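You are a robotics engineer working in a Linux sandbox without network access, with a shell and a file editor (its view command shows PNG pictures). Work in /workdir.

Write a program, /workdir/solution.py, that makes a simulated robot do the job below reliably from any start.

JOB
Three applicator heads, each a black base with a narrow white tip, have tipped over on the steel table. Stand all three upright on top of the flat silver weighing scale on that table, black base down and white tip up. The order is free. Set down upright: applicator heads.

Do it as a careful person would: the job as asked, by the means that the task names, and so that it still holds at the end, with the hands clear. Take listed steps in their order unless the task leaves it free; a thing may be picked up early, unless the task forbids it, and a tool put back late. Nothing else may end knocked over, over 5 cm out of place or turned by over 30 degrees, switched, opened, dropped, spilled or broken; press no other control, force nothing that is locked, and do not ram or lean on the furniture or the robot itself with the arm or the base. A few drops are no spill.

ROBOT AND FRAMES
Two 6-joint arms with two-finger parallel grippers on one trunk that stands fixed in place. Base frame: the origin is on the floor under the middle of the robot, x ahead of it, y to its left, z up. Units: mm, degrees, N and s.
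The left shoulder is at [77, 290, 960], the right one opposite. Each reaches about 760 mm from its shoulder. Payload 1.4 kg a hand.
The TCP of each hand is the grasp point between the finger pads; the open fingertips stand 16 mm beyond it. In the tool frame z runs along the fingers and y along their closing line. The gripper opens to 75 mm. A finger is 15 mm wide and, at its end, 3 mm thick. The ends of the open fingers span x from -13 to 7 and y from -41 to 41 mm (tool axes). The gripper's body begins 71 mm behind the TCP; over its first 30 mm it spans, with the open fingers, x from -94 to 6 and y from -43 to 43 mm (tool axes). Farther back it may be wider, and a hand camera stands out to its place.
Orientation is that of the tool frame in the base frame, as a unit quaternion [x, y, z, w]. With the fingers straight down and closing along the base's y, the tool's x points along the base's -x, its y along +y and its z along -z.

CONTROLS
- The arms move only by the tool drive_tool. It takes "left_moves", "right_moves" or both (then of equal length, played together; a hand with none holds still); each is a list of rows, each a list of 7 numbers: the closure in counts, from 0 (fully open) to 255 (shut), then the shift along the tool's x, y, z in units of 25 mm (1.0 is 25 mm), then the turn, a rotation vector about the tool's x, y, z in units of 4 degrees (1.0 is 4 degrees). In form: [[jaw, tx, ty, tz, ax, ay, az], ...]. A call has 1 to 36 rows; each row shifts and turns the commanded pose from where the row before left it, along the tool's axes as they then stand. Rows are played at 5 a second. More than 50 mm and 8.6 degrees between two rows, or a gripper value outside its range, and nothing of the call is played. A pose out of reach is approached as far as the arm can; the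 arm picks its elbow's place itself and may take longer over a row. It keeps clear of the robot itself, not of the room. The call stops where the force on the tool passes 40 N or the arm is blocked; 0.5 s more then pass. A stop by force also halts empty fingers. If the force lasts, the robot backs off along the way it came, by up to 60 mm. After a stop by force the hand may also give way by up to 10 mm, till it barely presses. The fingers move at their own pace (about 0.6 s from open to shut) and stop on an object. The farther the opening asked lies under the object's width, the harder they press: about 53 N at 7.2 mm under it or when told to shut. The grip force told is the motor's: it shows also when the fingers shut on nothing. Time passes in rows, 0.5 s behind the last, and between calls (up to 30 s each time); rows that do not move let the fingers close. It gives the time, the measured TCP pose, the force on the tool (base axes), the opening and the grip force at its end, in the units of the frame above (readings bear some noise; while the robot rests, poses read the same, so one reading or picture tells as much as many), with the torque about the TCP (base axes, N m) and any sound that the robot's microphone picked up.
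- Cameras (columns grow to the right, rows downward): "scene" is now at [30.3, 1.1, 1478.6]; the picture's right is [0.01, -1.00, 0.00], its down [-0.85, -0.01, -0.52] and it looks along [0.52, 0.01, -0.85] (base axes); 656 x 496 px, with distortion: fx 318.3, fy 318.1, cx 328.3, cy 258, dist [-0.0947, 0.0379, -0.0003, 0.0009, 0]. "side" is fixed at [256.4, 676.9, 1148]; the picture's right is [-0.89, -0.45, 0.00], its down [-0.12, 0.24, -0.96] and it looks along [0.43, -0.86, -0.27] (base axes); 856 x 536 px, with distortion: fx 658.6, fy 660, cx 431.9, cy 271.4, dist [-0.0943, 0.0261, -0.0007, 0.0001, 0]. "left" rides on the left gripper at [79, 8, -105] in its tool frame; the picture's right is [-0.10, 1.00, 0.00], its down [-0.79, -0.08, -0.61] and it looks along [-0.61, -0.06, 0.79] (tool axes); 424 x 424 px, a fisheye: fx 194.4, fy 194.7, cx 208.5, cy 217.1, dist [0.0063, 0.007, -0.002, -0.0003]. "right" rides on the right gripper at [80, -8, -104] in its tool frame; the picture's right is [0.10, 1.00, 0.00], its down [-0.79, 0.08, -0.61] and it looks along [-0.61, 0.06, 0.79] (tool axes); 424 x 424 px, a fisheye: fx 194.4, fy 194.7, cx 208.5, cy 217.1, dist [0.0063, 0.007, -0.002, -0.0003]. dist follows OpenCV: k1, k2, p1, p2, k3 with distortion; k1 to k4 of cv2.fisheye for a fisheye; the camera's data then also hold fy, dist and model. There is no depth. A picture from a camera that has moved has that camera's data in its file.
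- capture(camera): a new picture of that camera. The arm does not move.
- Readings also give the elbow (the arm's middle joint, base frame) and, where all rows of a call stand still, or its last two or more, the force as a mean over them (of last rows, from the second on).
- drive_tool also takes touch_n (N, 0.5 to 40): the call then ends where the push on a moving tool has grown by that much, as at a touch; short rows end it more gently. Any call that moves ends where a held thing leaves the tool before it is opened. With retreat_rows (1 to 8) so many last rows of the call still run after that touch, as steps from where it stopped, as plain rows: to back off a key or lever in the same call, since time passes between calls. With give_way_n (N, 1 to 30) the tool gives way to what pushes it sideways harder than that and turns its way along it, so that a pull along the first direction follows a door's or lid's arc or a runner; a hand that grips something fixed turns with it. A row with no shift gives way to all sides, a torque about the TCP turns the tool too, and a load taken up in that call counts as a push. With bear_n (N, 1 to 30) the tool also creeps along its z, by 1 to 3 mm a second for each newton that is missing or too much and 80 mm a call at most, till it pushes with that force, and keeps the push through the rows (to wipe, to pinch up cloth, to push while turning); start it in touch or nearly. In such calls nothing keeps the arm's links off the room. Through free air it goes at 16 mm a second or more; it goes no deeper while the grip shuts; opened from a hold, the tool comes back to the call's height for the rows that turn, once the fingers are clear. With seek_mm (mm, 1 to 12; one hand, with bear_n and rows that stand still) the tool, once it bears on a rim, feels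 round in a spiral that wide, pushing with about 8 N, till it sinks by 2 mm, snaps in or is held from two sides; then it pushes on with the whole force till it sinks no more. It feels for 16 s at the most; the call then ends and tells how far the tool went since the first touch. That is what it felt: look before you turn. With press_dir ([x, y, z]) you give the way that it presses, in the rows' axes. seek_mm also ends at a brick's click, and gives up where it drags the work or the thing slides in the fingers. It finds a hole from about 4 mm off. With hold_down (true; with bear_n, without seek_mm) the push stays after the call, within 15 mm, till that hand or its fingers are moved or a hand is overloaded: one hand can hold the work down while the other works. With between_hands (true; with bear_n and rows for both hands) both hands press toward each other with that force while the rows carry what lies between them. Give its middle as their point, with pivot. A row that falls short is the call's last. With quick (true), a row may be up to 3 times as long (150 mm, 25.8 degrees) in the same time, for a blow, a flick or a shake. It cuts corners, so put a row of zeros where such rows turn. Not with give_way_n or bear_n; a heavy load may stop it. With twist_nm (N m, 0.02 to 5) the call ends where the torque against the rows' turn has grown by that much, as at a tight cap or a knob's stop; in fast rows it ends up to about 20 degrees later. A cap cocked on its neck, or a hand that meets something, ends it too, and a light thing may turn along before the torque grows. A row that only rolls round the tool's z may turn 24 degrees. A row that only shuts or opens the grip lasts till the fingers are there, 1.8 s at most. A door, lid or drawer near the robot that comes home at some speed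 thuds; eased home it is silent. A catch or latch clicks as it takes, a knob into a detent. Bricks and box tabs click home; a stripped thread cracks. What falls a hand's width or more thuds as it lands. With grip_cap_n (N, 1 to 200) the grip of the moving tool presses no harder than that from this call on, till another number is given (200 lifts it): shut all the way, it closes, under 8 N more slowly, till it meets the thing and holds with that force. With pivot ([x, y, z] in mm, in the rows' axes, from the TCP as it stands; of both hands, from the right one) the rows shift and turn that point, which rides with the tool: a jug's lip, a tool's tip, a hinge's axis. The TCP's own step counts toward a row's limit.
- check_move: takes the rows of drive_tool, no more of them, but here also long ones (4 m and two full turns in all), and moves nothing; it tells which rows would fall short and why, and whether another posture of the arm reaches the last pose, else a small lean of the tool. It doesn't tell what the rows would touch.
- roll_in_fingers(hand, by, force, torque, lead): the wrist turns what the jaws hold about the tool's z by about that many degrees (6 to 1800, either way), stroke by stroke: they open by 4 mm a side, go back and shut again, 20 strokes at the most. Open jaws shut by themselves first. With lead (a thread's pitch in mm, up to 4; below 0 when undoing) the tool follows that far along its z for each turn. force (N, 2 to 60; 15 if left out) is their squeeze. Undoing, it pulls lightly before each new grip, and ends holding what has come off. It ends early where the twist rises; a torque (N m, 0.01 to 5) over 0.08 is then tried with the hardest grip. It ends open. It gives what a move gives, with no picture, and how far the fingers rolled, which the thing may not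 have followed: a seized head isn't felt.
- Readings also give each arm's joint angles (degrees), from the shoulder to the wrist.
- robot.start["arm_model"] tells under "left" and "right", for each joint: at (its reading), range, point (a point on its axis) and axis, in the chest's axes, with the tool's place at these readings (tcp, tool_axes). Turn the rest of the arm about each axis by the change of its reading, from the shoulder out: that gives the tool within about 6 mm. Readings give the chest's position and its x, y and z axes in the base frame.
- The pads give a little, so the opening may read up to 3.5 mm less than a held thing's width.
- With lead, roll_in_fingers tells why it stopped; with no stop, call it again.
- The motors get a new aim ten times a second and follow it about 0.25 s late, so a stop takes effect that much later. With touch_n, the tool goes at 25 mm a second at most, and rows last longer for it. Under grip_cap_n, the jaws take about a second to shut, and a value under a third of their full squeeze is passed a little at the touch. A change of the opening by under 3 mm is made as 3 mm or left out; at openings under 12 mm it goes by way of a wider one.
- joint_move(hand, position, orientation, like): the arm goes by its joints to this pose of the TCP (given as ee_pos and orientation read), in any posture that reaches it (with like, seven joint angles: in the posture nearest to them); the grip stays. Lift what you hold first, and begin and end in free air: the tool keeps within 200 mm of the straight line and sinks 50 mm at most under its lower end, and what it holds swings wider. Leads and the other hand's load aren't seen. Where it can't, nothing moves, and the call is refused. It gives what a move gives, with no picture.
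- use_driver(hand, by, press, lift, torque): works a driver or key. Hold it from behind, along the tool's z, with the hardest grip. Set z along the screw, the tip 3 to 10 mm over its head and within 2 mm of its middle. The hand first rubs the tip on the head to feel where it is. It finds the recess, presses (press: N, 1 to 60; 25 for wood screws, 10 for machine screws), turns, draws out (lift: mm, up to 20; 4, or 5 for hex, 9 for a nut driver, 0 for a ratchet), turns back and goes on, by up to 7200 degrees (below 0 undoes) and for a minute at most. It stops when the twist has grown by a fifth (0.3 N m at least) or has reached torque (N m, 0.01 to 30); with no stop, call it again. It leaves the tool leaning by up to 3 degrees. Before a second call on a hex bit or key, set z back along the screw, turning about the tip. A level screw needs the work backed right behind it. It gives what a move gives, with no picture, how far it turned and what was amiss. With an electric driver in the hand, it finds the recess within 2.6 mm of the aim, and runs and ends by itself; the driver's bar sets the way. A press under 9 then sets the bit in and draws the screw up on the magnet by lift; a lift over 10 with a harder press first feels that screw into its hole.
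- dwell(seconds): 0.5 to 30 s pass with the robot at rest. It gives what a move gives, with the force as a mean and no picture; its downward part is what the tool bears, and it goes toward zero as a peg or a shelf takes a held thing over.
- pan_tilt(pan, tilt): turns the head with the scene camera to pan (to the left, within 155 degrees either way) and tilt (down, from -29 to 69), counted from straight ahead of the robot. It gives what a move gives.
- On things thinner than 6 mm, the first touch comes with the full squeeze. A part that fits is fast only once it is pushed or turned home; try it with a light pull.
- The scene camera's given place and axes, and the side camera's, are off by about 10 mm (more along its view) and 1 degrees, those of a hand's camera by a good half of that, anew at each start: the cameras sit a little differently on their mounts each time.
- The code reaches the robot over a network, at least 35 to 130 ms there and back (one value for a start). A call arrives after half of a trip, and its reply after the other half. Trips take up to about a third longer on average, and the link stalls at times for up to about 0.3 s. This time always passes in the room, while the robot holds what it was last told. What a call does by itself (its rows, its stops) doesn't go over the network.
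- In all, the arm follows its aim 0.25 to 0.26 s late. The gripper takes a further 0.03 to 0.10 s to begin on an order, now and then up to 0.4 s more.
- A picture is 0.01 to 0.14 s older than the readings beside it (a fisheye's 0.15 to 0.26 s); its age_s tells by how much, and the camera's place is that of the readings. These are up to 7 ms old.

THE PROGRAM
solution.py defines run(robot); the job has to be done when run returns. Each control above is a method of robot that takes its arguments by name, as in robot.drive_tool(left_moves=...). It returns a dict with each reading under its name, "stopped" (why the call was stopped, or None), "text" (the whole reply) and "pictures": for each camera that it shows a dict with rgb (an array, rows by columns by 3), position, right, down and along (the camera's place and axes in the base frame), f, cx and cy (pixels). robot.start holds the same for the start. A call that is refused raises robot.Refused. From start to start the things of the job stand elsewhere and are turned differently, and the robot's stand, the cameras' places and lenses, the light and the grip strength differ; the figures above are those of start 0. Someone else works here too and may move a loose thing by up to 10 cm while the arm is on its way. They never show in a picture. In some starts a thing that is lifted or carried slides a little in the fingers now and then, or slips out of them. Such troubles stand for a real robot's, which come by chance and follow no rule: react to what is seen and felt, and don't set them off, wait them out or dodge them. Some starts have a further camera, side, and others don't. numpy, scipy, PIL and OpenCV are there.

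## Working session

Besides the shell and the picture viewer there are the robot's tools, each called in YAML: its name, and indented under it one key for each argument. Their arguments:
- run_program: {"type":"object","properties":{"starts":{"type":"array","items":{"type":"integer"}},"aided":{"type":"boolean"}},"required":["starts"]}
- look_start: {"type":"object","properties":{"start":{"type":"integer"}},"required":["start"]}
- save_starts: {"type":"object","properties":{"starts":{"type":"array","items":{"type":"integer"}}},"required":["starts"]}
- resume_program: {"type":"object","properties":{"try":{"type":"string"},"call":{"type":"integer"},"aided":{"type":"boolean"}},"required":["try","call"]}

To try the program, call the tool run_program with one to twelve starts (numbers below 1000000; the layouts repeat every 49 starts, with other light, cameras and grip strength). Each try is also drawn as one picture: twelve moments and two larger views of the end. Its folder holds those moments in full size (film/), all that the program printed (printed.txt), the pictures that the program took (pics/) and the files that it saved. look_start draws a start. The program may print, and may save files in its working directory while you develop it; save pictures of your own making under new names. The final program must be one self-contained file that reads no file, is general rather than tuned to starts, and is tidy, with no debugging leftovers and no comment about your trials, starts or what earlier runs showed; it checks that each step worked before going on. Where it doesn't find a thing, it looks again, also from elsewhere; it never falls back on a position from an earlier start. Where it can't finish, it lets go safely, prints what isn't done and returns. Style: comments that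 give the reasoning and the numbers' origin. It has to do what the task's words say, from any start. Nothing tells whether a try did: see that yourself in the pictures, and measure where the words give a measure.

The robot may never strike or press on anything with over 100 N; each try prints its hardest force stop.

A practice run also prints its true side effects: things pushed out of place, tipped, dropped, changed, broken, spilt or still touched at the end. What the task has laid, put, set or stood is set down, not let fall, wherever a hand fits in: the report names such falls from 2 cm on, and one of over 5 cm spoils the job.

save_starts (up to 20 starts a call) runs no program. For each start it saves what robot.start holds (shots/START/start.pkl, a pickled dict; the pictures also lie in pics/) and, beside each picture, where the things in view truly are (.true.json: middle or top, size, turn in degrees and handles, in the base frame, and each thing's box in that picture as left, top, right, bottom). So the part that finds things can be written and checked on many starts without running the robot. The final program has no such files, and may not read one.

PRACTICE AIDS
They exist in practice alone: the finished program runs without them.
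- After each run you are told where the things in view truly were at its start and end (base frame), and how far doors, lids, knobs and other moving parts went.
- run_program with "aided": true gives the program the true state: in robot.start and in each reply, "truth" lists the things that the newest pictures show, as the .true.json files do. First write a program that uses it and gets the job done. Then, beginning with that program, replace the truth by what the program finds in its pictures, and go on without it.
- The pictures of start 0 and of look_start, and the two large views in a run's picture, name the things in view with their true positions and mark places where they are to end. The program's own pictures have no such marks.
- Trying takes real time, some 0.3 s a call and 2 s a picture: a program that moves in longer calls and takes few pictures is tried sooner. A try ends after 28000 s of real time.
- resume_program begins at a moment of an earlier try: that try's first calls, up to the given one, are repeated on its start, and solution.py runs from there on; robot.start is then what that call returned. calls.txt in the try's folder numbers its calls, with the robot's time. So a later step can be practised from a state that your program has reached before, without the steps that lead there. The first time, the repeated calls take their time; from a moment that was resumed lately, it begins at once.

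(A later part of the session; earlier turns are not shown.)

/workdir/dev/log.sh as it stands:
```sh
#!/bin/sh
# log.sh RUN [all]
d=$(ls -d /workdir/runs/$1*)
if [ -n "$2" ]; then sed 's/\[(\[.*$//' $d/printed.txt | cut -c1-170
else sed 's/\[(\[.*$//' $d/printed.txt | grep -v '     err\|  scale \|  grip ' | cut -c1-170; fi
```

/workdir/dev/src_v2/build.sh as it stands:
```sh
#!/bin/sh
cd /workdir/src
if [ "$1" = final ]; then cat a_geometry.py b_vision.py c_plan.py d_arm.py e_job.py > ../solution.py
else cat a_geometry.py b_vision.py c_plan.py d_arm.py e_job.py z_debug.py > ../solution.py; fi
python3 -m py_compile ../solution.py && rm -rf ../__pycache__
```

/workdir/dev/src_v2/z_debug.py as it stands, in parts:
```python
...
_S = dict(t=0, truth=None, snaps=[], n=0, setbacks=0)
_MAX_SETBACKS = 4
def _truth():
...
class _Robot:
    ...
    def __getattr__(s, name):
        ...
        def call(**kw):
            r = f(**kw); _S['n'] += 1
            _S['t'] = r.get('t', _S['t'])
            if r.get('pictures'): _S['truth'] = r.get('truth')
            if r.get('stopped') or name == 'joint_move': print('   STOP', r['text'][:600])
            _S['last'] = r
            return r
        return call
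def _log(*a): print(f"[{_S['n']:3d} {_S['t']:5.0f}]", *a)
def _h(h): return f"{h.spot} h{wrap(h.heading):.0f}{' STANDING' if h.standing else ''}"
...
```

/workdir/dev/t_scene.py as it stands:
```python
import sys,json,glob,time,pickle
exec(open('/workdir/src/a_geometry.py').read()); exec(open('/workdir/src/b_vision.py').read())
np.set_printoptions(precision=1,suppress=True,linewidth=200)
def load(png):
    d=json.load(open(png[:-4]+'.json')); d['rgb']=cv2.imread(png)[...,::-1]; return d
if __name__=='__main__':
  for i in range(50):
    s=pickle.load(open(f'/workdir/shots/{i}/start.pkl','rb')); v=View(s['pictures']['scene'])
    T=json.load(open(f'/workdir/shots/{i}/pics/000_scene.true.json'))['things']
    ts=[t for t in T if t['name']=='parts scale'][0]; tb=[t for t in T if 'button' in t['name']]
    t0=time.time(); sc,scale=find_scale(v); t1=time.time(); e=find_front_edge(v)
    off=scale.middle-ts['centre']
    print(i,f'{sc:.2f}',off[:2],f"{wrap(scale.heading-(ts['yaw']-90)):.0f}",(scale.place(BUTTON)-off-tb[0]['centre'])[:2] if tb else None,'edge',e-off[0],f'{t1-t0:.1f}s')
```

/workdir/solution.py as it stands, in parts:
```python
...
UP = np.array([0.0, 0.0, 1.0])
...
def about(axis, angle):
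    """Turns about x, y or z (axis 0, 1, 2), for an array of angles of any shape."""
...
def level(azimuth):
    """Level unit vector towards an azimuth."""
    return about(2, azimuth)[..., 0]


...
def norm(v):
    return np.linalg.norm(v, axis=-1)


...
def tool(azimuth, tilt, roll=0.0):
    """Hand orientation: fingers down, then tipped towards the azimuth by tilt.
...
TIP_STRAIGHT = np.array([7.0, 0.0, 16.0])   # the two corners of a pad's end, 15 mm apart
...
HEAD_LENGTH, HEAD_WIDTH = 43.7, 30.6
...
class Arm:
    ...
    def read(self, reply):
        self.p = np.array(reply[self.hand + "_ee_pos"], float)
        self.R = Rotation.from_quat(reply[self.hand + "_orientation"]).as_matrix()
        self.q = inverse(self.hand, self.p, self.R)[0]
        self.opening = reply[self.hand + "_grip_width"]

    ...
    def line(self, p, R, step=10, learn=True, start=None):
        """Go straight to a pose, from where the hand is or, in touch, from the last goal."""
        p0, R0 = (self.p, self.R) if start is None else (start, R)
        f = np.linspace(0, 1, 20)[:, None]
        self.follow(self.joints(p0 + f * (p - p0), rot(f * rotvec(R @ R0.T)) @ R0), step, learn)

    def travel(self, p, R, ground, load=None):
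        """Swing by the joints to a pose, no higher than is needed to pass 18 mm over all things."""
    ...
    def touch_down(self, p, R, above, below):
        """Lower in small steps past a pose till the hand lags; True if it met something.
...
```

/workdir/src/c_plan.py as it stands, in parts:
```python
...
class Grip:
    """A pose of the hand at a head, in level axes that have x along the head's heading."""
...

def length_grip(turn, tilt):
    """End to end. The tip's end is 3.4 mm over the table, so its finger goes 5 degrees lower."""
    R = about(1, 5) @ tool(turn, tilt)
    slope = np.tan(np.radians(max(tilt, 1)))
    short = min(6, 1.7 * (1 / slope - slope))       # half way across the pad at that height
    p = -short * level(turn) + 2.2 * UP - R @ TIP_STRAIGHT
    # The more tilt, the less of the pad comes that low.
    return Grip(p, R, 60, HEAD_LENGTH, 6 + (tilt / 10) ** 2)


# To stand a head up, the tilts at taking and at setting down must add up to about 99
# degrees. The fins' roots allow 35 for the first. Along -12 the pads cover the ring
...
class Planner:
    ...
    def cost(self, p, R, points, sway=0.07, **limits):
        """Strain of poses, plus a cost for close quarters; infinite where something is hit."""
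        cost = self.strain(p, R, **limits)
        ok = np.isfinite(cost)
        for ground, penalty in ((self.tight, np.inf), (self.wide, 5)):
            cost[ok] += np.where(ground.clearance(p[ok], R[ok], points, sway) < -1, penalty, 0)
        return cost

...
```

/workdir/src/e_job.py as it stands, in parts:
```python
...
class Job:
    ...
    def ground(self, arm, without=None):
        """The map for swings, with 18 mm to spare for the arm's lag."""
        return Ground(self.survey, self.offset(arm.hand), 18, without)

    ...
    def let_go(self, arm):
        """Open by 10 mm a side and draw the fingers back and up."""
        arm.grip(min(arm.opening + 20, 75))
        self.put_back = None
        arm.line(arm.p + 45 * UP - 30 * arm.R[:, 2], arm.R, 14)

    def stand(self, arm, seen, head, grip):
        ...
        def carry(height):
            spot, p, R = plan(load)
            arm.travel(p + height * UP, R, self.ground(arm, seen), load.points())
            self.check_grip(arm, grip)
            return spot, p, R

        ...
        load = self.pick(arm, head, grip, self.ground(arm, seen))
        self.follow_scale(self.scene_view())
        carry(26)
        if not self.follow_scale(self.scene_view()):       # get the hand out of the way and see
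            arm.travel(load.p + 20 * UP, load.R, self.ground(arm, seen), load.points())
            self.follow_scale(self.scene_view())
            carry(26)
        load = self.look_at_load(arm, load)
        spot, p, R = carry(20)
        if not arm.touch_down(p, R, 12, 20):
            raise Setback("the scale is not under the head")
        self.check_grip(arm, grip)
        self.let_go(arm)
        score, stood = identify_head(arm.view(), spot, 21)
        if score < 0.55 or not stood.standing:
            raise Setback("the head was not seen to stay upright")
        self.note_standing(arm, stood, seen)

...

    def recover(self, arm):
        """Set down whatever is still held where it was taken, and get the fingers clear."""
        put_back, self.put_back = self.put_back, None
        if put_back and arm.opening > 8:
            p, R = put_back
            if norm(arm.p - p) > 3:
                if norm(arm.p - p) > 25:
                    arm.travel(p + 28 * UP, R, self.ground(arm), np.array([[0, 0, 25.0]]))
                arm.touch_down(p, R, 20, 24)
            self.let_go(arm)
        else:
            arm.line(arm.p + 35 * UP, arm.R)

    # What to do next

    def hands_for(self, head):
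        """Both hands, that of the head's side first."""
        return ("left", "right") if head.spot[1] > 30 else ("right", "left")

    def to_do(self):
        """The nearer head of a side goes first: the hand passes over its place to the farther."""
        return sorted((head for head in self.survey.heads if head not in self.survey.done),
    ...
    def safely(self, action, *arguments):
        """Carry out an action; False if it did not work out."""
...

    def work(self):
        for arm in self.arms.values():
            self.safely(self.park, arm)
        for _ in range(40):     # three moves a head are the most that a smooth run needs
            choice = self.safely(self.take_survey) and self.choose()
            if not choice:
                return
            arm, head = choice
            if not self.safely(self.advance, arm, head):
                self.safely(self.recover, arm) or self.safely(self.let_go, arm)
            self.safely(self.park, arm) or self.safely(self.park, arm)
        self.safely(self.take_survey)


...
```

run_program:
  starts: [980,983]
  aided: true

```text
start 980: the program ran to its end; ended at 370 s after 278 calls; force stops 0; side effects: none; picture: runs/010_start980/film.png
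truly, at the start (base frame, mm): applicator head middle [600.0, -132.0, 807.0], turned 0.0 degrees; parts scale middle [613.0, 34.0, 809.0], turned 98.0 degrees; applicator head middle [630.0, 188.0, 807.0], turned 0.0 degrees; applicator head middle [700.0, -132.0, 807.0], turned 0.0 degrees; parts scale tare button middle [690.0, 101.0, 819.0], slid to -0.0 (shut 0.0, open 2.0)
truly, at the end (base frame, mm): applicator head middle [597.0, -128.0, 807.0], turned 18.0 degrees; parts scale middle [613.0, 34.0, 809.0], turned 98.0 degrees; applicator head middle [630.0, 188.0, 807.0], turned 0.0 degrees; applicator head middle [700.0, -132.0, 807.0], turned 0.0 degrees; parts scale tare button middle [690.0, 101.0, 819.0], slid to -0.0 (shut 0.0, open 2.0); rubber stamp middle [860.0, 20.0, 839.0], turned 0.0 degrees; batch card middle [900.0, -150.0, 800.0], turned 0.0 degrees; empty tray middle [706.0, -480.0, 807.0], turned -90.0 degrees; spray bottle middle [946.0, 20.0, 935.0], turned -90.0 degrees; ink pad middle [860.0, 180.0, 808.0], turned 0.0 degrees; spray bottle trigger middle [946.0, 57.0, 1025.0], turned to -0.0 degrees (shut 0.0, open 20.0)
truly, parts that move: parts scale tare button slides from 0 (shut) to 2 (open) mm: -0 at the start, -0 to -0 on the way, -0 at the end; spray bottle trigger turns from 0 (shut) to 20 (open) degrees: -0 at the start, -0 to -0 on the way, -0 at the end
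. ]
[258   342]    grip 63 -> 63.4
[259   345]      err [-0.7  0.6  0. ] [ 0.1 -0.1 -0.1] at [ 586.8 -130.2  894.5] D500 w63.4 F [ 0.2  0.3 -2.5]
[260   346]      err [ 1.   1.6 -2.3] [-0.   0.1  0.2] at [ 598.1 -126.5  868.3] D468 w60.5 F [6.5 1.2 0.4]
[261   346]    fit 0.96 [ 597.  -123.4  802.1] h-72 d [0.3 2.8 1.3] lean [0.5 0.9] [([595.0, -128.0, 807.0], 18.0, 99), ([630.0, 188.0, 807.0], 0.0, 99), ([700.0, -132.0, 807.0], 0.0, 99)]
[262   348]      err [-0.1  0.1 -0.4] [-0.1 -0.   0. ] at [ 597.3 -125.2  843.5] D461 w60.5 F [-0.6  0.1  1.9]
[263   348]    fit 0.92 [ 595.9 -124.2  801.5] h-72 d [-1.  -0.8 -0.7] lean [0.6 0.9] [([595.0, -128.0, 807.0], 18.0, 99), ([630.0, 188.0, 807.0], 0.0, 99), ([700.0, -132.0, 807.0], 0.0, 99)]
[264   350]      err [-1.  -0.1 -1.5] [-0.   0.3  0.2] at [ 595.4 -126.3  826.7] D456 w60.5 F [ 0.9 -0.3  1.7]
[265   351]      err [-0.4  0.1  2.3] [-0.2  0.1 -0.3] at [ 596.  -126.1  821.5] D455 w60.5 F [ 0.1 -0.6  3.4]
[266   351]    fit 0.89 [ 597.3 -125.8  801.1] h-72 d [ 1.4 -1.6 -0.4] lean [-0.2  1.7] [([595.0, -128.0, 807.0], 18.0, 99), ([630.0, 188.0, 807.0], 0.0, 99), ([700.0, -132.0, 807.0], 0.0, 99)]
[266   351]   in place, miss [-1.8 -1.2  0.6]
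[267   354]    grip 0 -> 43.4
[268   356]      err [1.9 0.8 0.6] [0. 0. 0.] at [ 599.6 -126.2  839.4] D461 w43.4 F [ 0.2 -0.7 -2.6]
RES right tilt34 bias6 F15 short  -1.8 dz  0.6 lean -0.2 w 43.4 43.4
[269   356]    fit 0.92 [ 596.4 -126.3  802.1] h-71 d [-0.9 -0.5  1. ] lean [-1.2  1. ] [([597.0, -127.0, 825.0], 18.0, 97), ([630.0, 188.0, 807.0], 0.0, 99), ([700.0, -132.0, 807.0], 0.0, 99)]
RES     moved [-0.9 -0.5  1. ] 1 [-1.  -0.7]
[270   357]      err [-0.   0.3  1.4] [-0.2 -0.   0. ] at [ 597.  -127.5  842.3] D459 w43.4 F [ 9.6  4.  -0.9]
[271   358]      err [-1.4  0.  -2.1] [0.2 0.4 0.1] at [ 595.6 -127.8  828.8] D456 w43.4 F [-0.1  0.5  1. ]
[272   360]      err [-1.   0.  -0.2] [0.2 0.4 0. ] at [ 596.  -127.8  826.7] D456 w43.4 F [-0.1 -0.2  1.5]
[273   361]      err [-1.1  0.1 -1.5] [-0.1  0.5  0.1] at [ 595.9 -127.7  821.4] D456 w43.4 F [-2.3 -0.8  1.1]
[274   363]      err [0.6 0.6 1.9] [-0.   0.1  0.1] at [ 597.6 -127.2  820.8] D456 w43.4 F [-1.9 -0.6  2.5]
[275   364]      err [1.5 0.9 5.6] [ 0.1 -0.2 -0.2] at [ 598.5 -126.9  820.5] D455 w43.4 F [2.3 0.7 5.1]
[276   365]    touch True [ 1.7  2.1 -0. ]
[277   367]    grip 63 -> 63.4
[278   370]      err [-1.   1.3  0.7] [-0.  -0.2  0.2] at [ 581.9 -130.2  892.5] D457 w63.4 F [-0.7  1.  -2.7]
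[278   370] end

start 983: the program ran to its end; ended at 389 s after 273 calls; force stops 0; side effects: none; picture: runs/010_start983/film.png
truly, at the start (base frame, mm): applicator head middle [600.0, -132.0, 807.0], turned 0.0 degrees; parts scale middle [594.0, 3.0, 809.0], turned 91.0 degrees; applicator head middle [630.0, 188.0, 807.0], turned 0.0 degrees; applicator head middle [700.0, -132.0, 807.0], turned 0.0 degrees; parts scale tare button middle [679.0, 60.0, 819.0], slid to -0.0 (shut 0.0, open 2.0)
truly, at the end (base frame, mm): applicator head middle [561.0, -168.0, 807.0], turned 39.0 degrees; parts scale middle [594.0, 3.0, 809.0], turned 91.0 degrees; applicator head middle [630.0, 188.0, 807.0], turned 0.0 degrees; applicator head middle [700.0, -132.0, 807.0], turned 0.0 degrees; empty tray middle [706.0, -480.0, 807.0], turned -90.0 degrees
truly, parts that move: parts scale tare button slides from 0 (shut) to 2 (open) mm: -0 at the start, -0 to -0 on the way, -0 at the end; spray bottle trigger turns from 0 (shut) to 20 (open) degrees: -0 at the start, -0 to -0 on the way, -0 at the end
, 807.0], 0.0, 99)]
[257   364]    fit 0.50 [ 582.1 -130.1  806.2] h110 STANDING d [-7.2 11.4 11.6] lean [ 0.9 -0.6] [([586.0, -146.0, 807.0], 10.0, 99), ([630.0, 188.0, 807.0], 0.0, 99), ([700.0, -132.0, 807.0], 0.0, 99)]
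[258   364]    scale (6,) 0.96 [592.9   1.6] 2
[258   364]    scale (130,) 0.96 [592.9   1.6] 2
[258   364]   inspected right [ 589.5 -142.4  795.3] h-79 offset [ 2.8  4.2 -4.7]
[259   367]      err [-0.7 -0.1  0.5] [-0.   0.1  0.2] at [ 589.  -144.4  865.6] D451 w59.8 F [-5.2 -2.5 -0.7]
[260   367]    fit 0.90 [ 586.6 -143.5  796.5] h-81 d [-2.9 -1.   1.2] lean [0.  1.6] [([586.0, -146.0, 807.0], 10.0, 99), ([630.0, 188.0, 807.0], 0.0, 99), ([700.0, -132.0, 807.0], 0.0, 99)]
[261   369]      err [-0.6  0.8 -1.6] [-0.   0.4  0.5] at [ 586.1 -144.5  836.7] D443 w59.8 F [4.9 0.8 0.7]
[262   369]    fit 0.89 [ 587.9 -145.   796.4] h-80 d [ 1.4 -1.5 -0.1] lean [-0.4  2.4] [([586.0, -146.0, 807.0], 10.0, 99), ([630.0, 188.0, 807.0], 0.0, 99), ([700.0, -132.0, 807.0], 0.0, 99)]
[263   371]      err [-0.9 -1.9 -2.9] [-0.3  0.5 -0.3] at [ 587.2 -148.6  820.3] D440 w59.8 F [-1.6  0.   2.5]
[264   372]      err [-1.9  0.8  2.5] [0.  0.3 0.3] at [ 586.2 -145.9  816.7] D438 w59.8 F [-1.3 -0.8  3.1]
[265   372]    fit 0.74 [ 589.6 -145.2  795.8] h-80 d [ 1.7 -0.2 -0.6] lean [-0.   2.6] [([586.0, -146.0, 807.0], 10.0, 99), ([630.0, 188.0, 807.0], 0.0, 99), ([700.0, -132.0, 807.0], 0.0, 99)]
[266   374]      err [-0.6 -0.2 -3.9] [-0.   0.4 -0. ] at [ 585.6 -146.1  822.8] D439 w59.8 F [-0.3 -0.5 -3.1]
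[267   375]      err [4.6 1.7 6.8] [ 0.4 -1.2 -0.3] at [ 594.4 -145.3  829.4] D442 w59.8 F [-3.2  0.   0.3]
[268   377]      err [0.2 0.3 3.2] [ 0.3 -0.5 -0.1] at [ 590.  -146.7  816.8] D438 w59.8 F [-3.5 -1.   2.6]
[269   377]    fit 0.79 [ 590.2 -147.5  795.7] h-81 d [ 0.5 -2.2 -0. ] lean [-0.3  2.7] [([586.0, -146.0, 807.0], 10.0, 99), ([630.0, 188.0, 807.0], 0.0, 99), ([700.0, -132.0, 807.0], 0.0, 99)]
[269   377]   in place, miss [-2.5  0.1  1.3]
[270   381]    grip 0 -> 16.5
[271   382]      err [1.4 1.1 1.7] [ 0.2 -0.6 -0. ] at [ 592.4 -147.9  835.5] D440 w0.0 F [ 0.1 -0.3 -1.6]
RES right tilt34 bias6 F15 short  -3.1 dz  1.3 lean -0.3 w 16.5 0.0
RES   setback the head is not in the fingers as it should be (opening 0 mm)
[272   384]      err [-1.5 -0.1 -0.6] [-0.1  0.2 -0. ] at [ 590.9 -148.   869.9] D449 w0.0 F [ 1.   0.3 -2.8]
[273   388]      err [-4.6  1.6 -1.7] [0.3 0.3 0.2] at [ 295.4 -428.4  968.3] D326 w0.0 F [ 1.3 -1.8  0.5]
[273   388] end
```

```bash
cd /workdir; for r in 980 983; do grep -h '^RES' runs/010_start$r/printed.txt | cut -c5-120 | awk '/moved/{printf " %s\n",$0; next} /setback/{printf " FAIL\n"; next} {printf "%s",$0}'; echo; done
```

```text
right tilt25 bias6 F15 short   1.2 dz  1.1 lean  0.7 w 43.7 43.7     moved [-1.2 -3.2  1.4] 1 [-2.2 -0.5]
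right tilt34 bias6 F15 short   2.8 dz  0.7 lean -0.4 w 43.4 43.4     moved [ 0.2 -3.9  0.6] 1 [-0.8 -0.4]
right tilt25 bias6 F15 short   5.7 dz  1.1 lean  0.6 w 43.4 43.4     moved [ 0.3 -2.2  0.8] 2 [-0.5 -0.4]
right tilt34 bias6 F15 short   6.0 dz  0.6 lean -0.2 w 43.7 43.7     moved [ 2.5 -2.  -0.7] 1 [-1.2 -0.8]
right tilt25 bias6 F15 short  -0.4 dz  0.7 lean  0.7 w 43.9 43.9     moved [ 0.  -3.8  2.7] 2 [-5.8 -0.2]
right tilt34 bias6 F15 short  -0.2 dz  0.2 lean  0.4 w 43.7 43.7     moved [ 2.4 -1.2 -0.9] 1 [-0.2 -0.9]
right tilt25 bias6 F15 short   7.4 dz  1.2 lean  0.7 w 43.4 43.4     moved [-1.6 -0.2  1.3] 2 [-0.7 -0.2]
right tilt34 bias6 F15 short   9.4 dz  1.0 lean -0.9 w 43.4 43.4     moved [ 5.7 -0.4 -1.5] 3 [-1.8 -1.2]
right tilt25 bias6 F15 short  -0.6 dz  1.1 lean  0.7 w 43.4 43.4     moved [-0.6 -3.3  1.5] 1 [-1.2 -0.3]
right tilt34 bias6 F15 short  -0.4 dz  0.6 lean  0.0 w 43.4 43.4     moved [-1.4  0.6  0.5] 0 [-0.1 -1.1]
right tilt25 bias6 F15 short  10.2 dz  1.2 lean  0.4 w 43.4 43.4     moved [0.2 0.7 0.1] 2 [-0.4 -0.5]
right tilt34 bias6 F15 short  10.3 dz  0.4 lean -1.3 w 43.4 43.4     moved [ 6.2  1.2 -1. ] 4 [-2.  -1.7]
right tilt25 bias6 F15 short  -2.8 dz  0.9 lean  0.6 w 43.4 43.4     moved [-1.  -0.4  1.9] 2 [-1.9 -0.5]
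right tilt34 bias6 F15 short  -1.8 dz  0.6 lean -0.2 w 43.4 43.4     moved [-0.9 -0.5  1. ] 1 [-1.  -0.7]

right tilt25 bias6 F15 short   4.2 dz  1.6 lean -0.1 w 43.6 43.6     moved [-0.1 -0.1  0.7] 4 [ 1.4 -1.1]
right tilt34 bias6 F15 short   5.4 dz  1.7 lean  0.2 w 43.5 43.5     moved [-0.6  3.  -0.1] 2 [ 0.4 -0.4]
right tilt25 bias6 F15 short   4.5 dz  1.2 lean  0.7 w 43.5 43.5     moved [ 1.2  2.1 -0.4] 2 [-1.1 -1.1]
right tilt34 bias6 F15 short   7.8 dz  1.5 lean -0.3 w 43.5 43.5     moved [ 2.6  3.3 -0.5] 3 [ 0.  -1.4]
right tilt25 bias6 F15 short   0.9 dz  0.9 lean  0.8 w 43.6 43.6     moved [ 0.3 -0.5  0.3] 0 [-1.1 -1. ]
right tilt34 bias6 F15 short   2.5 dz  1.5 lean  0.8 w 43.4 43.4     moved [0.9 2.7 0.5] 2 [-3.2 -0.8]
right tilt25 bias6 F15 short   6.5 dz  0.9 lean  0.6 w 43.5 43.5     moved [ 0.7 -0.3  0.8] 1 [-2.  -1.3]
right tilt34 bias6 F15 short   8.1 dz  1.1 lean -0.4 w 43.6 43.6     moved [ 5.1  2.6 -2. ] 1 [ 0.1 -1.4]
right tilt25 bias6 F15 short  -0.8 dz  1.0 lean  0.7 w 43.5 43.5     moved [-0.7  0.7  0.7] 1 [ 0.2 -1. ]
right tilt34 bias6 F15 short   0.1 dz  1.0 lean  0.8 w 43.4 43.4     moved [0.4 2.3 0.6] 1 [-2.9 -0.5]
right tilt25 bias6 F15 short   9.2 dz  1.5 lean  0.8 w 43.4 43.4     moved [1.3 0.4 1.1] 2 [-4.2 -1.3]
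right tilt34 bias6 F15 short  10.8 dz  1.4 lean -0.8 w 43.5 43.6     moved [ 5.7  5.7 -2.2] 3 [ 1.3 -1.7]
right tilt25 bias6 F15 short  -3.0 dz  0.6 lean  0.9 w 15.9 15.9 FAIL
right tilt34 bias6 F15 short  -3.1 dz  1.3 lean -0.3 w 16.5 0.0 FAIL
```

```bash
cd /workdir; python3 - <<'E'
p='/workdir/src/c_plan.py'; s=open(p).read()
a=s.index('def length_grip'); b=s.index('# To stand a head up')
s=s[:a]+'''def length_grip(turn, tilt):
    """End to end. The tip's end is 3.4 mm over the table, so its finger goes 6 degrees lower."""
    R = about(1, 6) @ tool(turn, tilt)
    short = 7 - tilt / 14       # the middle of what a tilted pad offers at that height
    p = -short * level(turn) + 2.7 * UP - R @ TIP_STRAIGHT
    return Grip(p, R, 60, HEAD_LENGTH, 6 + (tilt / 13) ** 2)


'''+s[b:]
open(p,'w').write(s)

p='/workdir/src/e_job.py'; s=open(p).read()
s=s.replace("spot, p, R = carry(20)\n        if not arm.touch_down(p, R, 12, 20):","spot, p, R = carry(26)\n        if not arm.touch_down(p, R, 18, 20):")
a=s.index('    def recover'); b=s.index('    # What to do next')
s=s[:a]+'''    def recover(self, arm):
        """Set down whatever is still held where it was taken, and get the fingers clear."""
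        if self.put_back and arm.opening > 8:
            p, R = self.put_back
            if norm(arm.p - p) > 25:
                arm.travel(p + 28 * UP, R, self.ground(arm), np.array([[0, 0, 25.0]]))
            if norm(arm.p - p) > 3:
                arm.touch_down(p, R, 18, 24)
            self.let_go(arm)
        else:
            self.put_back = None
            arm.line(arm.p + 35 * UP, arm.R)

'''+s[b:]
s=s.replace('''            if not self.safely(self.advance, arm, head):
                self.safely(self.recover, arm) or self.safely(self.let_go, arm)
            self.safely(self.park, arm) or self.safely(self.park, arm)
''','''            if not self.safely(self.advance, arm, head) and not self.insist(self.recover, arm):
                self.insist(self.let_go, arm)
            self.insist(self.park, arm)
''')
s=s.replace('''    def work(self):
        for arm in self.arms.values():
            self.safely(self.park, arm)
''','''    def insist(self, action, arm):
        """A stop, such as that for a lost load, can end the next call too: try three times."""
        return any(self.safely(action, arm) for _ in range(3))

    def work(self):
        for arm in self.arms.values():
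            self.insist(self.park, arm)
''')
open(p,'w').write(s)

p='/workdir/src/z_debug.py'; s=open(p).read()
s=s.replace('''def _log(*a): print(f"[{_S['n']:3d} {_S['t']:5.0f}]", *a)''','''_print = print
_F = open('log.txt', 'w')
def _log(*a): _print(f"[{_S['n']:3d} {_S['t']:5.0f}]", *a, file=_F, flush=True)
def print(*a): _log(*a); _print(_S['n'], *a)''')
s=s.replace("if r.get('stopped') or name == 'joint_move': print('   STOP', r['text'][:600])","if r.get('stopped'): _log('   STOP', r['stopped'])\n            _snd = [l for l in r.get('text', '').split('\\n') if 'sound' in l.lower() or 'heard' in l.lower()]\n            if _snd: _log('   SOUND', _snd)")
s=s.replace("_MAX_SETBACKS = 4","_MAX_SETBACKS = 8")
open(p,'w').write(s)
E
sed -i 's#\$d/printed.txt#$d/log.txt#g' dev/log.sh
cat > dev/brief.sh <<'E'
#!/bin/sh
# brief.sh RUNPREFIX : one line of moves per try
for d in /workdir/runs/$1*; do
  printf "%s: " $(basename $d)
  grep -E '\] (STAND|FETCH|DRAG|Setback|All three|Not done)|SOUND|touch ' $d/log.txt | sed -E 's/^\[ *([0-9]+) +[0-9]+\] +//; s/^STAND (.).* w([0-9]+).*tilt([0-9]+) cost([0-9]+)/S\1/; s/^FETCH (.)[a-z]* w([0-9]+)[^ ]* tilt([0-9]+).*/F\1\2t\3/; s/^DRAG (.).* tilt([0-9]+).*/D\1\2/; s/^touch True.* \[? *(-?[0-9]+)\.[0-9 ]*\]/(\1)/; s/^All three.*/OK/; s/^Setback: (.*)/<\1>/' | tr '\n' ' '
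  echo
done
E
chmod +x dev/brief.sh; src/build.sh; grep -n "Refused" solution.py | head
```

```text
1281:        except (Setback, self.robot.Refused) as setback:
1321:    def __init__(s, robot): s._r = robot; s.start = robot.start; s.Refused = robot.Refused
```

run_program:
  starts: [1043,1071,1031,1032,1037,1041]
  aided: true

```text
start 1043: the program ran to its end; ended at 347 s after 183 calls; force stops 0; side effects: none; picture: runs/011_start1043/film.png
truly, at the start (base frame, mm): applicator head middle [650.0, -82.0, 807.0], turned 0.0 degrees; parts scale middle [661.0, 99.0, 809.0], turned 98.0 degrees; applicator head middle [680.0, 238.0, 807.0], turned 0.0 degrees; applicator head middle [750.0, -82.0, 807.0], turned 0.0 degrees
truly, at the end (base frame, mm): applicator head middle [652.0, 72.0, 840.0], turned 123.0 degrees; parts scale middle [661.0, 99.0, 809.0], turned 98.0 degrees; applicator head middle [616.0, 136.0, 840.0], turned 77.0 degrees; applicator head middle [599.0, 56.0, 840.0], turned 120.0 degrees
truly, parts that move: parts scale tare button slides from 0 (shut) to 2 (open) mm: -0 at the start, -0 to -0 on the way, -0 at the end; spray bottle trigger turns from 0 (shut) to 20 (open) degrees: -0 at the start, -0 to -0 on the way, -0 at the end; inspection lamp switch slides from 0 (shut) to 2 (open) mm: -0 at the start, -0 to -0 on the way, -0 at the end
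183 All three heads stand upright on the scale.

start 1071: the program ran to its end; ended at 365 s after 192 calls; force stops 0; side effects: none; picture: runs/011_start1071/film.png
truly, at the start (base frame, mm): applicator head middle [650.0, -82.0, 807.0], turned 0.0 degrees; parts scale middle [632.0, 75.0, 809.0], turned -6.0 degrees; applicator head middle [680.0, 238.0, 807.0], turned 0.0 degrees; applicator head middle [750.0, -82.0, 807.0], turned 0.0 degrees; parts scale tare button middle [678.0, -16.0, 819.0], slid to -0.0 (shut 0.0, open 2.0)
truly, at the end (base frame, mm): applicator head middle [653.0, 39.0, 840.0], turned 124.0 degrees; parts scale middle [632.0, 75.0, 809.0], turned -6.0 degrees; applicator head middle [621.0, 126.0, 840.0], turned 69.0 degrees; applicator head middle [601.0, 26.0, 840.0], turned 131.0 degrees
truly, parts that move: parts scale tare button slides from 0 (shut) to 2 (open) mm: -0 at the start, -0 to -0 on the way, -0 at the end; spray bottle trigger turns from 0 (shut) to 20 (open) degrees: -0 at the start, -0 to -0 on the way, -0 at the end; inspection lamp switch slides from 0 (shut) to 2 (open) mm: -0 at the start, -0 to -0 on the way, -0 at the end
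192 All three heads stand upright on the scale.

start 1031: the program ran to its end; ended at 318 s after 168 calls; force stops 0; side effects: none; picture: runs/011_start1031/film.png
truly, at the start (base frame, mm): applicator head middle [600.0, -132.0, 807.0], turned 0.0 degrees; parts scale middle [646.0, 55.0, 809.0], turned -93.0 degrees; applicator head middle [630.0, 188.0, 807.0], turned 0.0 degrees; applicator head middle [700.0, -132.0, 807.0], turned 0.0 degrees; parts scale tare button middle [557.0, 4.0, 819.0], slid to -0.0 (shut 0.0, open 2.0)
truly, at the end (base frame, mm): applicator head middle [668.0, 19.0, 840.0], turned 137.0 degrees; parts scale middle [646.0, 55.0, 809.0], turned -93.0 degrees; applicator head middle [661.0, 80.0, 840.0], turned 32.0 degrees; applicator head middle [604.0, 41.0, 840.0], turned 117.0 degrees; empty tray middle [706.0, -480.0, 807.0], turned -90.0 degrees
truly, parts that move: parts scale tare button slides from 0 (shut) to 2 (open) mm: -0 at the start, -0 to -0 on the way, -0 at the end; spray bottle trigger turns from 0 (shut) to 20 (open) degrees: -0 at the start, -0 to -0 on the way, -0 at the end; inspection lamp switch slides from 0 (shut) to 2 (open) mm: -0 at the start, -0 to -0 on the way, -0 at the end
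168 All three heads stand upright on the scale.

start 1032: the program ran to its end; ended at 618 s after 314 calls; force stops 0; side effects: none; picture: runs/011_start1032/film.png
truly, at the start (base frame, mm): applicator head middle [600.0, -132.0, 807.0], turned 0.0 degrees; parts scale middle [594.0, 3.0, 809.0], turned 91.0 degrees; applicator head middle [630.0, 188.0, 807.0], turned 0.0 degrees; applicator head middle [700.0, -132.0, 807.0], turned 0.0 degrees; parts scale tare button middle [679.0, 60.0, 819.0], slid to -0.0 (shut 0.0, open 2.0)
truly, at the end (base frame, mm): applicator head middle [589.0, 23.0, 840.0], turned -87.0 degrees; parts scale middle [594.0, 3.0, 809.0], turned 91.0 degrees; applicator head middle [538.0, 35.0, 840.0], turned 55.0 degrees; applicator head middle [552.0, -30.0, 840.0], turned 113.0 degrees; empty tray middle [706.0, -480.0, 807.0], turned -90.0 degrees
truly, parts that move: parts scale tare button slides from 0 (shut) to 2 (open) mm: -0 at the start, -0 to -0 on the way, -0 at the end; spray bottle trigger turns from 0 (shut) to 20 (open) degrees: -0 at the start, -0 to -0 on the way, -0 at the end; inspection lamp switch slides from 0 (shut) to 2 (open) mm: -0 at the start, -0 to -0 on the way, -0 at the end
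47 Setback: the right arm stopped: stopped in row 23 (right hand): the held thing left the tool; the commanded pose is now the measured one.
120 Setback: the head was not seen to stay upright.
306 Setback: the head was not seen to stay upright.
314 All three heads stand upright on the scale.

start 1037: the program ran to its end; ended at 336 s after 183 calls; force stops 0; side effects: none; picture: runs/011_start1037/film.png
truly, at the start (base frame, mm): applicator head middle [650.0, -182.0, 807.0], turned 0.0 degrees; parts scale middle [695.0, -20.0, 809.0], turned 74.0 degrees; applicator head middle [680.0, 138.0, 807.0], turned 0.0 degrees; applicator head middle [750.0, -182.0, 807.0], turned 0.0 degrees
truly, at the end (base frame, mm): applicator head middle [704.0, -54.0, 840.0], turned 111.0 degrees; parts scale middle [695.0, -20.0, 809.0], turned 74.0 degrees; applicator head middle [645.0, 32.0, 840.0], turned 55.0 degrees; applicator head middle [649.0, -36.0, 840.0], turned 101.0 degrees
truly, parts that move: parts scale tare button slides from 0 (shut) to 2 (open) mm: -0 at the start, -0 to -0 on the way, -0 at the end; spray bottle trigger turns from 0 (shut) to 20 (open) degrees: -0 at the start, -0 to -0 on the way, -0 at the end; inspection lamp switch slides from 0 (shut) to 2 (open) mm: -0 at the start, -0 to -0 on the way, -0 at the end
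183 All three heads stand upright on the scale.

start 1041: the program ran to its end; ended at 386 s after 213 calls; force stops 0; side effects: none; picture: runs/011_start1041/film.png
truly, at the start (base frame, mm): applicator head middle [650.0, -132.0, 807.0], turned 0.0 degrees; parts scale middle [713.0, 31.0, 809.0], turned 8.0 degrees; applicator head middle [680.0, 188.0, 807.0], turned 0.0 degrees; applicator head middle [750.0, -132.0, 807.0], turned 0.0 degrees
truly, at the end (base frame, mm): applicator head middle [664.0, 28.0, 840.0], turned 117.0 degrees; parts scale middle [713.0, 31.0, 809.0], turned 8.0 degrees; applicator head middle [699.0, 109.0, 840.0], turned 72.0 degrees; applicator head middle [660.0, -38.0, 840.0], turned 91.0 degrees
truly, parts that move: parts scale tare button slides from 0 (shut) to 2 (open) mm: -0 at the start, -0 to -0 on the way, -0 at the end; spray bottle trigger turns from 0 (shut) to 20 (open) degrees: -0 at the start, -0 to -0 on the way, -0 at the end; inspection lamp switch slides from 0 (shut) to 2 (open) mm: -0 at the start, -0 to -0 on the way, -0 at the end
213 All three heads stand upright on the scale.
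```

```bash
cd /workdir; dev/brief.sh 011; dev/log.sh 011_start1032 | grep -v 'STANDING d.*xx' | awk '{n=$0; sub(/^\[ */,"",n); n=n+0; if ((n>=28&&n<=52)||(n>=100&&n<=165)||(n>=285)) print}' | cut -c1-150
```

```text
011_start1031: Fr43t31 (0) Sr (9) Dr48 Fr30t25 (1) Sr (9) Fl43t34 (1) Sl (5) OK 
011_start1032: Fr30t25 (-3) Sr <the right arm stopped: stopped in row 23 (right hand): the held thing left the tool; the commanded pose is now the measured one.> Dr42 Dr42 Fr30t20 (3) Sr (12) <the head was not seen to stay upright.> Fr30t40 (2) Sr (-0) Dr48 Fr30t40 (0) Sr (-1) Fl43t34 (4) Sl (1) <the head was not seen to stay upright.> OK 
011_start1037: Fr43t34 (0) Sr (6) Dr63 Fr43t31 (0) Sr (7) Dl42 Fl43t26 (1) Sl (10) OK 
011_start1041: Dr42 Fr43t31 (4) Sr (9) Dr63 Fr43t34 (3) Sr (7) Dl42 Fl43t31 (0) Sl (9) OK 
011_start1043: Dr42 Fr30t40 (-1) Sr (3) Dr63 Dr42 Sr (7) Dl42 Fl43t26 (1) Sl (14) OK 
011_start1071: Dr42 Fr43t34 (2) Sr (11) Dr63 Fr43t34 (2) Sr (12) Dl42 Fl30t40 (4) Sl (14) OK 
[ 29    66] SURVEY edge 474.0 ['[607.9 196.2 800. ] h-88', '[ 685.3 -114.9  800. ] h-88', '[ 518.5 -199.6  800. ] h134'] 
[ 31    73]    fit 0.97 [ 531.7 -210.6  796.4] h126 d [-2.   0.4  0.5] lean [-2.1 -0.6] 
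[ 31    73]    fit 0.59 [ 549.5 -218.   793.3] h-43 STANDING d [15.8 -7.  -2.6] lean [-2.4  0.4] 
[ 32    73]   inspected right [ 531.7 -210.6  796.4] h126 offset [ 13.2 -11.   -3.6]
[ 32    73] STAND right w30.6 tilt35 cost0
[ 32    73]   spot [642.9 -31.1 814.4] az40 tilt56 of 62 inset50
[ 34    80]    fit 0.93 [ 527.7 -216.   793.7] h128 d [-4.  -5.4 -2.7] lean [-1.8  0.1] 
[ 36    82]    fit 0.95 [ 529.1 -218.8  794.9] h127 d [ 1.4 -2.8  1.2] lean [-2.   0.1] 
[ 39    86]    fit 0.90 [ 529.3 -218.3  794.5] h127 d [ 0.2  0.6 -0.4] lean [-1.4 -0.1] 
[ 39    86]   in place, miss [-0.1  1.2 -0. ]
[ 42    91]   spot [600.9  27.5 814.4] az1 tilt56 of 62 inset60
[ 46   107]   spot [600.9  27.5 814.4] az1 tilt56 of 62 inset60
[ 47   114]    STOP stopped in row 23 (right hand): the held thing left the tool; the commanded pose is now the measured one
[ 47   114] Setback: the right arm stopped: stopped in row 23 (right hand): the held thing left the tool; the commanded pose is now the measured one.
[ 50   120] SURVEY edge 474.0 ['[ 685.5 -114.9  800. ] h-88', '[608.  196.1 800. ] h-88', '[628.6 -87.4 800. ] h-7'] 
[ 52   128]    fit 0.75 [648.6 -96.  793.5] h0 d [ 6.8  2.4 -2.9] lean [-1.2  0.2] 
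[ 52   128]    fit 0.41 [ 615.3 -108.1  814.4] h0 STANDING d [-26.5  -9.6  18. ] lean [-3.2  0.5] 
[101   234]    fit 0.96 [ 505.2 -215.7  796.1] h103 d [-5.8 -6.9 -1.3] lean [-1.4  0. ] 
[103   236]    fit 0.96 [ 507.2 -218.1  796.7] h102 d [ 2.  -2.4  0.6] lean [-1.5  0. ] 
[106   240]    fit 0.91 [ 507.4 -216.8  796.8] h103 d [0.2 1.3 0.1] lean [-1.2  0.1] 
[106   240]   in place, miss [-1.4  0.7 -0.3]
[109   245]   spot [641.4 -28.7 815.5] az40 tilt56 of 62 inset50
[112   252]    fit 0.86 [ 505.3 -220.2  799.2] h102 d [-2.1 -3.5  2.4] lean [2.5 0.1] 
[112   252]   spot [641.4 -28.7 815.5] az40 tilt57 of 66 inset50
[117   258]    touch True [ 1.4  0.4 12.8]
[120   262]    fit 0.82 [633.4 -30.5 816. ] h54 d [-8.  -1.8  0.5] lean [ 7.2 -1.1] 
[120   262]    fit 0.41 [647.6 -17.5 805.4] h62 STANDING d [  6.2  11.2 -10.1] lean [ 2.7 -0.5] 
[120   262] Setback: the head was not seen to stay upright.
[123   270] SURVEY edge 474.0 ['[599.8 -41.4 818. ] h-129', '[ 685.6 -114.9  800. ] h-88', '[607.9 196.1 800. ] h-88'] 
[125   278]    fit 0.95 [615.8 -52.1 814.3] h-135 d [ 4.2 -0.  -1.2] lean [-0.3  0.5] 
[125   278]    fit 0.60 [635.9 -33.4 815.1] h44 STANDING d [24.3 18.7 -0.4] lean [1.  0.6] 
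[126   278]   inspected right [615.8 -52.1 814.3] h-135 offset [ 16.  -10.7  -3.7]
[126   278] FETCH right w30.6 tilt40 cost2 -> [ 518.  -212.   796.3] h112
[128   281]    fit 0.96 [612.  -52.4 816. ] h-135 d [-3.8 -0.2  1.7] lean [-0.5  0.6] 
[130   283]    fit 0.93 [613.5 -53.1 817.1] h-135 d [ 1.6 -0.8  1. ] lean [-0.8  0.9] 
[133   286]    fit 0.91 [613.4 -54.7 816.2] h-135 d [-0.2 -1.5 -0.9] lean [-4.1  0.7] 
[137   291]    fit 0.91 [614.  -56.4 816.1] h-135 d [ 0.7 -1.8 -0.1] lean [-4.3  0.6] 
[137   291]   in place, miss [-2.7 -1.8  1.7]
[145   309]    touch True [-1.2 -1.2  2.2]
[149   317] SURVEY edge 474.0 ['[ 685.4 -114.9  800. ] h-88', '[607.8 196.1 800. ] h-88', '[ 501.7 -197.7  800. ] h118'] 
[151   323]    fit 0.98 [ 514.3 -207.2  796.6] h113 d [-3.3  1.2  0.3] lean [-2.9 -0.1] 
[151   323]    fit 0.57 [ 530.2 -214.7  790.3] h-46 STANDING d [12.6 -6.3 -6. ] lean [ 5.2 -0.1] 
[152   323]   inspected right [ 514.3 -207.2  796.6] h113 offset [12.6 -9.5 -3.4]
[152   323] STAND right w30.6 tilt32 cost3
[152   323]   spot [600.2  30.9 814.6] az1 tilt58 of 64 inset60
[154   330]    fit 0.93 [ 509.2 -213.9  794.9] h113 d [-5.1 -6.7 -1.7] lean [-2.5 -0. ] 
[156   332]    fit 0.92 [ 510.6 -215.7  794.3] h113 d [ 1.4 -1.7 -0.6] lean [-5.  -0.1] 
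[159   335]    fit 0.87 [ 511.  -214.7  793.7] h113 d [ 0.4  0.9 -0.6] lean [-4.  -0.2] 
[159   335]   in place, miss [-0.7  0.9  2. ]
[162   341]   spot [602.3 -29.  814.6] az27 tilt57 of 63 inset50
[165   348]    fit 0.90 [ 510.9 -216.   795.6] h111 d [-0.1 -1.3  2. ] lean [-1.2 -0.1] 
[165   348]   spot [590.6  20.6 814.6] az1 tilt62 of 65 inset70
[285   566]    fit 0.80 [580.6 299.8 789.1] h-111 d [ 1.8  2.8 -2.2] lean [-2.9 -0.2] 
[288   570]    fit 0.77 [582.5 300.5 790.1] h-111 d [1.9 0.7 1. ] lean [-2.7 -0.1] 
[288   570]   in place, miss [ 1.6 -2.1  3. ]
[291   575]   spot [541.5  36.3 808.8] az-29 tilt58 of 61 inset50
[294   582]    fit 0.96 [580.9 300.6 788.7] h-110 d [-1.6  0.1 -1.3] lean [-2.4 -0.1] 
[294   582]   spot [541.5  36.3 808.8] az-29 tilt58 of 61 inset50
[303   594]    touch True [ 2.9 -1.6  1.3]
[306   598]    fit 0.93 [556.8  21.5 807. ] h-44 d [ 15.2 -14.8  -1.8] lean [-3.6  0.7] 
[306   598]    fit 0.72 [543.4  35.1 809. ] h-37 STANDING d [ 1.9 -1.3  0.2] lean [ 2.5 -0.4] 
[306   598] Setback: the head was not seen to stay upright.
[309   605] SURVEY edge 474.0 ['[572.5  33.7 818. ] h10 STANDING DONE', '[537.3 -19.7 818. ] h17 STANDING DONE', '[523.2  43.8 818. ] h-35 STANDING'] 
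[311   613]    fit 0.97 [558.4  16.5 790.2] h-24 d [ 10.9 -15.6 -18.6] lean [10.7 -1. ] 
[311   613]    fit 0.89 [532.8  32.9 811.6] h-37 STANDING d [-14.6   0.8   2.8] lean [0.7 1.3] 
[312   613]   inspected left [532.8  32.9 811.6] h-37 STANDING offset [  9.6 -10.9  -6.4]
[314   618] SURVEY edge 474.0 ['[572.5  33.8 818. ] h1 STANDING DONE', '[537.3 -19.7 818. ] h16 STANDING DONE', '[523.4  43.9 818. ] h-36 STANDING DON
[314   618] All three heads stand upright on the scale.
[314   618] end
```

```bash
cd /workdir; grep -E '^\[ *(4[0-9]|10[6-9]|11[0-9]|120|29[5-9]|30[0-6]) ' runs/011_start1032/log.txt | cut -c1-250; cd dev; python3 show.py 011_start1032 106 112 120 294 306 311
```

```text
[ 40    90]    grip 0 -> 30.2
[ 41    91]      err [-0.5  0.1 -3.9] [-0.2  0.1  0.1] at [ 532.9 -223.8  826.4] D404 w30.2 F [ 0.1  0.7 -2.6]
[ 42    91]    scale (6,) 0.89 [578.5  15.1] 2
[ 42    91]    scale (130,) 0.89 [578.5  15.1] 2
[ 42    91]   spot [600.9  27.5 814.4] az1 tilt56 of 62 inset60
[ 43    99]      err [1.2 2.2 4.6] [ 0.4 -0.6  0.3] at [593.6  29.6 860.7] D459 w30.2 F [-2.5 -1.9  0.8]
[ 44    99]    scale (6,) 0.41 [578.5  13.1] 2
[ 44    99]    scale (130,) 0.64 [534.2 -68.6] 177
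[ 45   107]      err [-0.4 -1.7 -1.6] [-0.2 -0.  -0.2] at [ 533.  -225.6  830.7] D404 w30.2 F [-2.2 -0.4  0.8]
[ 46   107]    scale (6,) 0.89 [578.5  13.1] 2
[ 46   107]    scale (130,) 0.89 [578.5  13.1] 2
[ 46   107]   spot [600.9  27.5 814.4] az1 tilt56 of 62 inset60
[ 47   114]    STOP stopped in row 23 (right hand): the held thing left the tool; the commanded pose is now the measured one
[ 47   114] Setback: the right arm stopped: stopped in row 23 (right hand): the held thing left the tool; the commanded pose is now the measured one.
[ 48   116]      err [-1.3 -0.5 -3.1] [-0.2  0.2  0. ] at [576.9 -46.1 889.8] D457 w0.0 F [ 0.3 -0.5 -1.8]
[ 49   120]      err [-2.3  1.7  4.1] [-0.3 -0.3  0.3] at [ 297.7 -428.3  974.1] D329 w0.0 F [ 3.6 -0.9  1.7]
[106   240]    fit 0.91 [ 507.4 -216.8  796.8] h103 d [0.2 1.3 0.1] lean [-1.2  0.1] [([509.0, -211.0, 807.0], -166.0, 99), ([630.0, 188.0, 807.0], 0.0, 99), ([700.0, -132.0, 807.0], 0.0, 99)]
[106   240]   in place, miss [-1.4  0.7 -0.3]
[107   244]    grip 0 -> 30.4
[108   245]      err [-0.6 -0.9 -2.9] [-0.2  0.4 -0.2] at [ 505.7 -225.9  829.4] D463 w30.4 F [-0.4  0.3 -2. ]
[109   245]    scale (6,) 0.80 [578.5  13.1] 2
[109   245]    scale (130,) 0.80 [578.5  13.1] 2
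[109   245]   spot [641.4 -28.7 815.5] az40 tilt56 of 62 inset50
[110   252]      err [ 0.7 -2.7  0.4] [-0.1  0.1  0.1] at [633.9 -34.3 856.7] D450 w30.2 F [-3.1 -0.5  0.8]
[111   252]    scale (6,) 0.65 [578.5  13.1] 2
[111   252]    scale (130,) 0.65 [578.5  13.1] 2
[112   252]    fit 0.86 [ 505.3 -220.2  799.2] h102 d [-2.1 -3.5  2.4] lean [2.5 0.1] [([639.0, -25.0, 865.0], 131.0, 7), ([630.0, 188.0, 807.0], 0.0, 99), ([700.0, -132.0, 807.0], 0.0, 99)]
[112   252]   spot [641.4 -28.7 815.5] az40 tilt57 of 66 inset50
[113   254]      err [-1.1 -0.4 -1.2] [-0.2 -0.   0. ] at [636.8 -32.2 857.8] D451 w30.2 F [-3.5 -1.3  1. ]
[114   255]      err [-0.7 -1.  -2.9] [-0.3  0.4  0. ] at [637.2 -32.8 848.1] D451 w30.2 F [-5.9 -1.5  1.2]
[115   256]      err [ 0.5 -0.2  0.8] [0.1 0.1 0.1] at [638.4 -32.  847.8] D451 w30.2 F [-1.5 -0.3  0.7]
[116   258]      err [1.5 0.2 2.5] [ 0.3 -0.1 -0. ] at [639.4 -31.6 845.5] D451 w30.2 F [-0.2  0.   1.3]
[117   258]    touch True [ 1.4  0.4 12.8]
[118   260]    grip 50 -> 50.2
[119   262]      err [1.7 0.3 1.9] [-0.  -0.6  0. ] at [621.8 -47.2 909.1] D441 w50.2 F [ 4.6  2.8 -2. ]
[120   262]    fit 0.82 [633.4 -30.5 816. ] h54 d [-8.  -1.8  0.5] lean [ 7.2 -1.1] [([614.0, -54.0, 825.0], 136.0, 99), ([630.0, 188.0, 807.0], 0.0, 99), ([700.0, -132.0, 807.0], 0.0, 99)]
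[120   262]    fit 0.41 [647.6 -17.5 805.4] h62 STANDING d [  6.2  11.2 -10.1] lean [ 2.7 -0.5] [([614.0, -54.0, 825.0], 136.0, 99), ([630.0, 188.0, 807.0], 0.0, 99), ([700.0, -132.0, 807.0], 0.0, 99)]
[120   262] Setback: the head was not seen to stay upright.
[295   584]      err [-0.4 -0.  -1.1] [-0.   0.2  0. ] at [530.   43.  849.6] D340 w30.4 F [ 1.9 -1.4 -2. ]
[296   585]      err [-0.5  0.1  0.3] [-0.1 -0.1  0. ] at [529.9  43.1 843. ] D338 w30.4 F [0.3 0.2 1.8]
[297   586]      err [-1.5  0.9 -3.1] [ 0.   0.1 -0.1] at [528.9  43.9 835.6] D336 w30.4 F [-0.7  0.8  1.4]
[298   588]      err [-1.3  1.1 -2. ] [ 0.1 -0.1 -0. ] at [529.1  44.1 832.7] D336 w30.4 F [0.4 0.2 1.5]
[299   589]      err [-1.1  0.6 -1.5] [ 0.1  0.  -0. ] at [529.3  43.6 829.2] D336 w30.4 F [-0.7 -0.9  3.4]
[300   590]      err [-0.8  0.9 -0.5] [ 0.1 -0.1 -0. ] at [529.6  43.9 826.2] D335 w30.4 F [-1.9  1.2  2.5]
[301   592]      err [ 0.2 -0.5  3.2] [-0.2 -0.7 -0.1] at [530.6  42.5 825.9] D335 w30.4 F [-1.1  1.3  3.1]
[302   593]      err [ 2.9 -1.2  6.9] [-0.6 -1.3 -0.1] at [533.3  41.8 825.6] D335 w30.4 F [-1.   0.6  2.7]
[303   594]    touch True [ 2.9 -1.6  1.3]
[304   596]    grip 50 -> 50.4
[305   598]      err [-0.3 -0.1 -0.3] [-0.  -0.2 -0. ] at [510.3  53.9 885.7] D319 w50.4 F [ 3.2 -1.1 -1.8]
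[306   598]    fit 0.93 [556.8  21.5 807. ] h-44 d [ 15.2 -14.8  -1.8] lean [-3.6  0.7] [([589.0, 23.0, 840.0], -87.0, 0), ([538.0, 35.0, 840.0], 55.0, 0), ([552.0, -30.0, 840.0], 113.0, 0)]
[306   598]    fit 0.72 [543.4  35.1 809. ] h-37 STANDING d [ 1.9 -1.3  0.2] lean [ 2.5 -0.4] [([589.0, 23.0, 840.0], -87.0, 0), ([538.0, 35.0, 840.0], 55.0, 0), ([552.0, -30.0, 840.0], 113.0, 0)]
[306   598] Setback: the head was not seen to stay upright.
```

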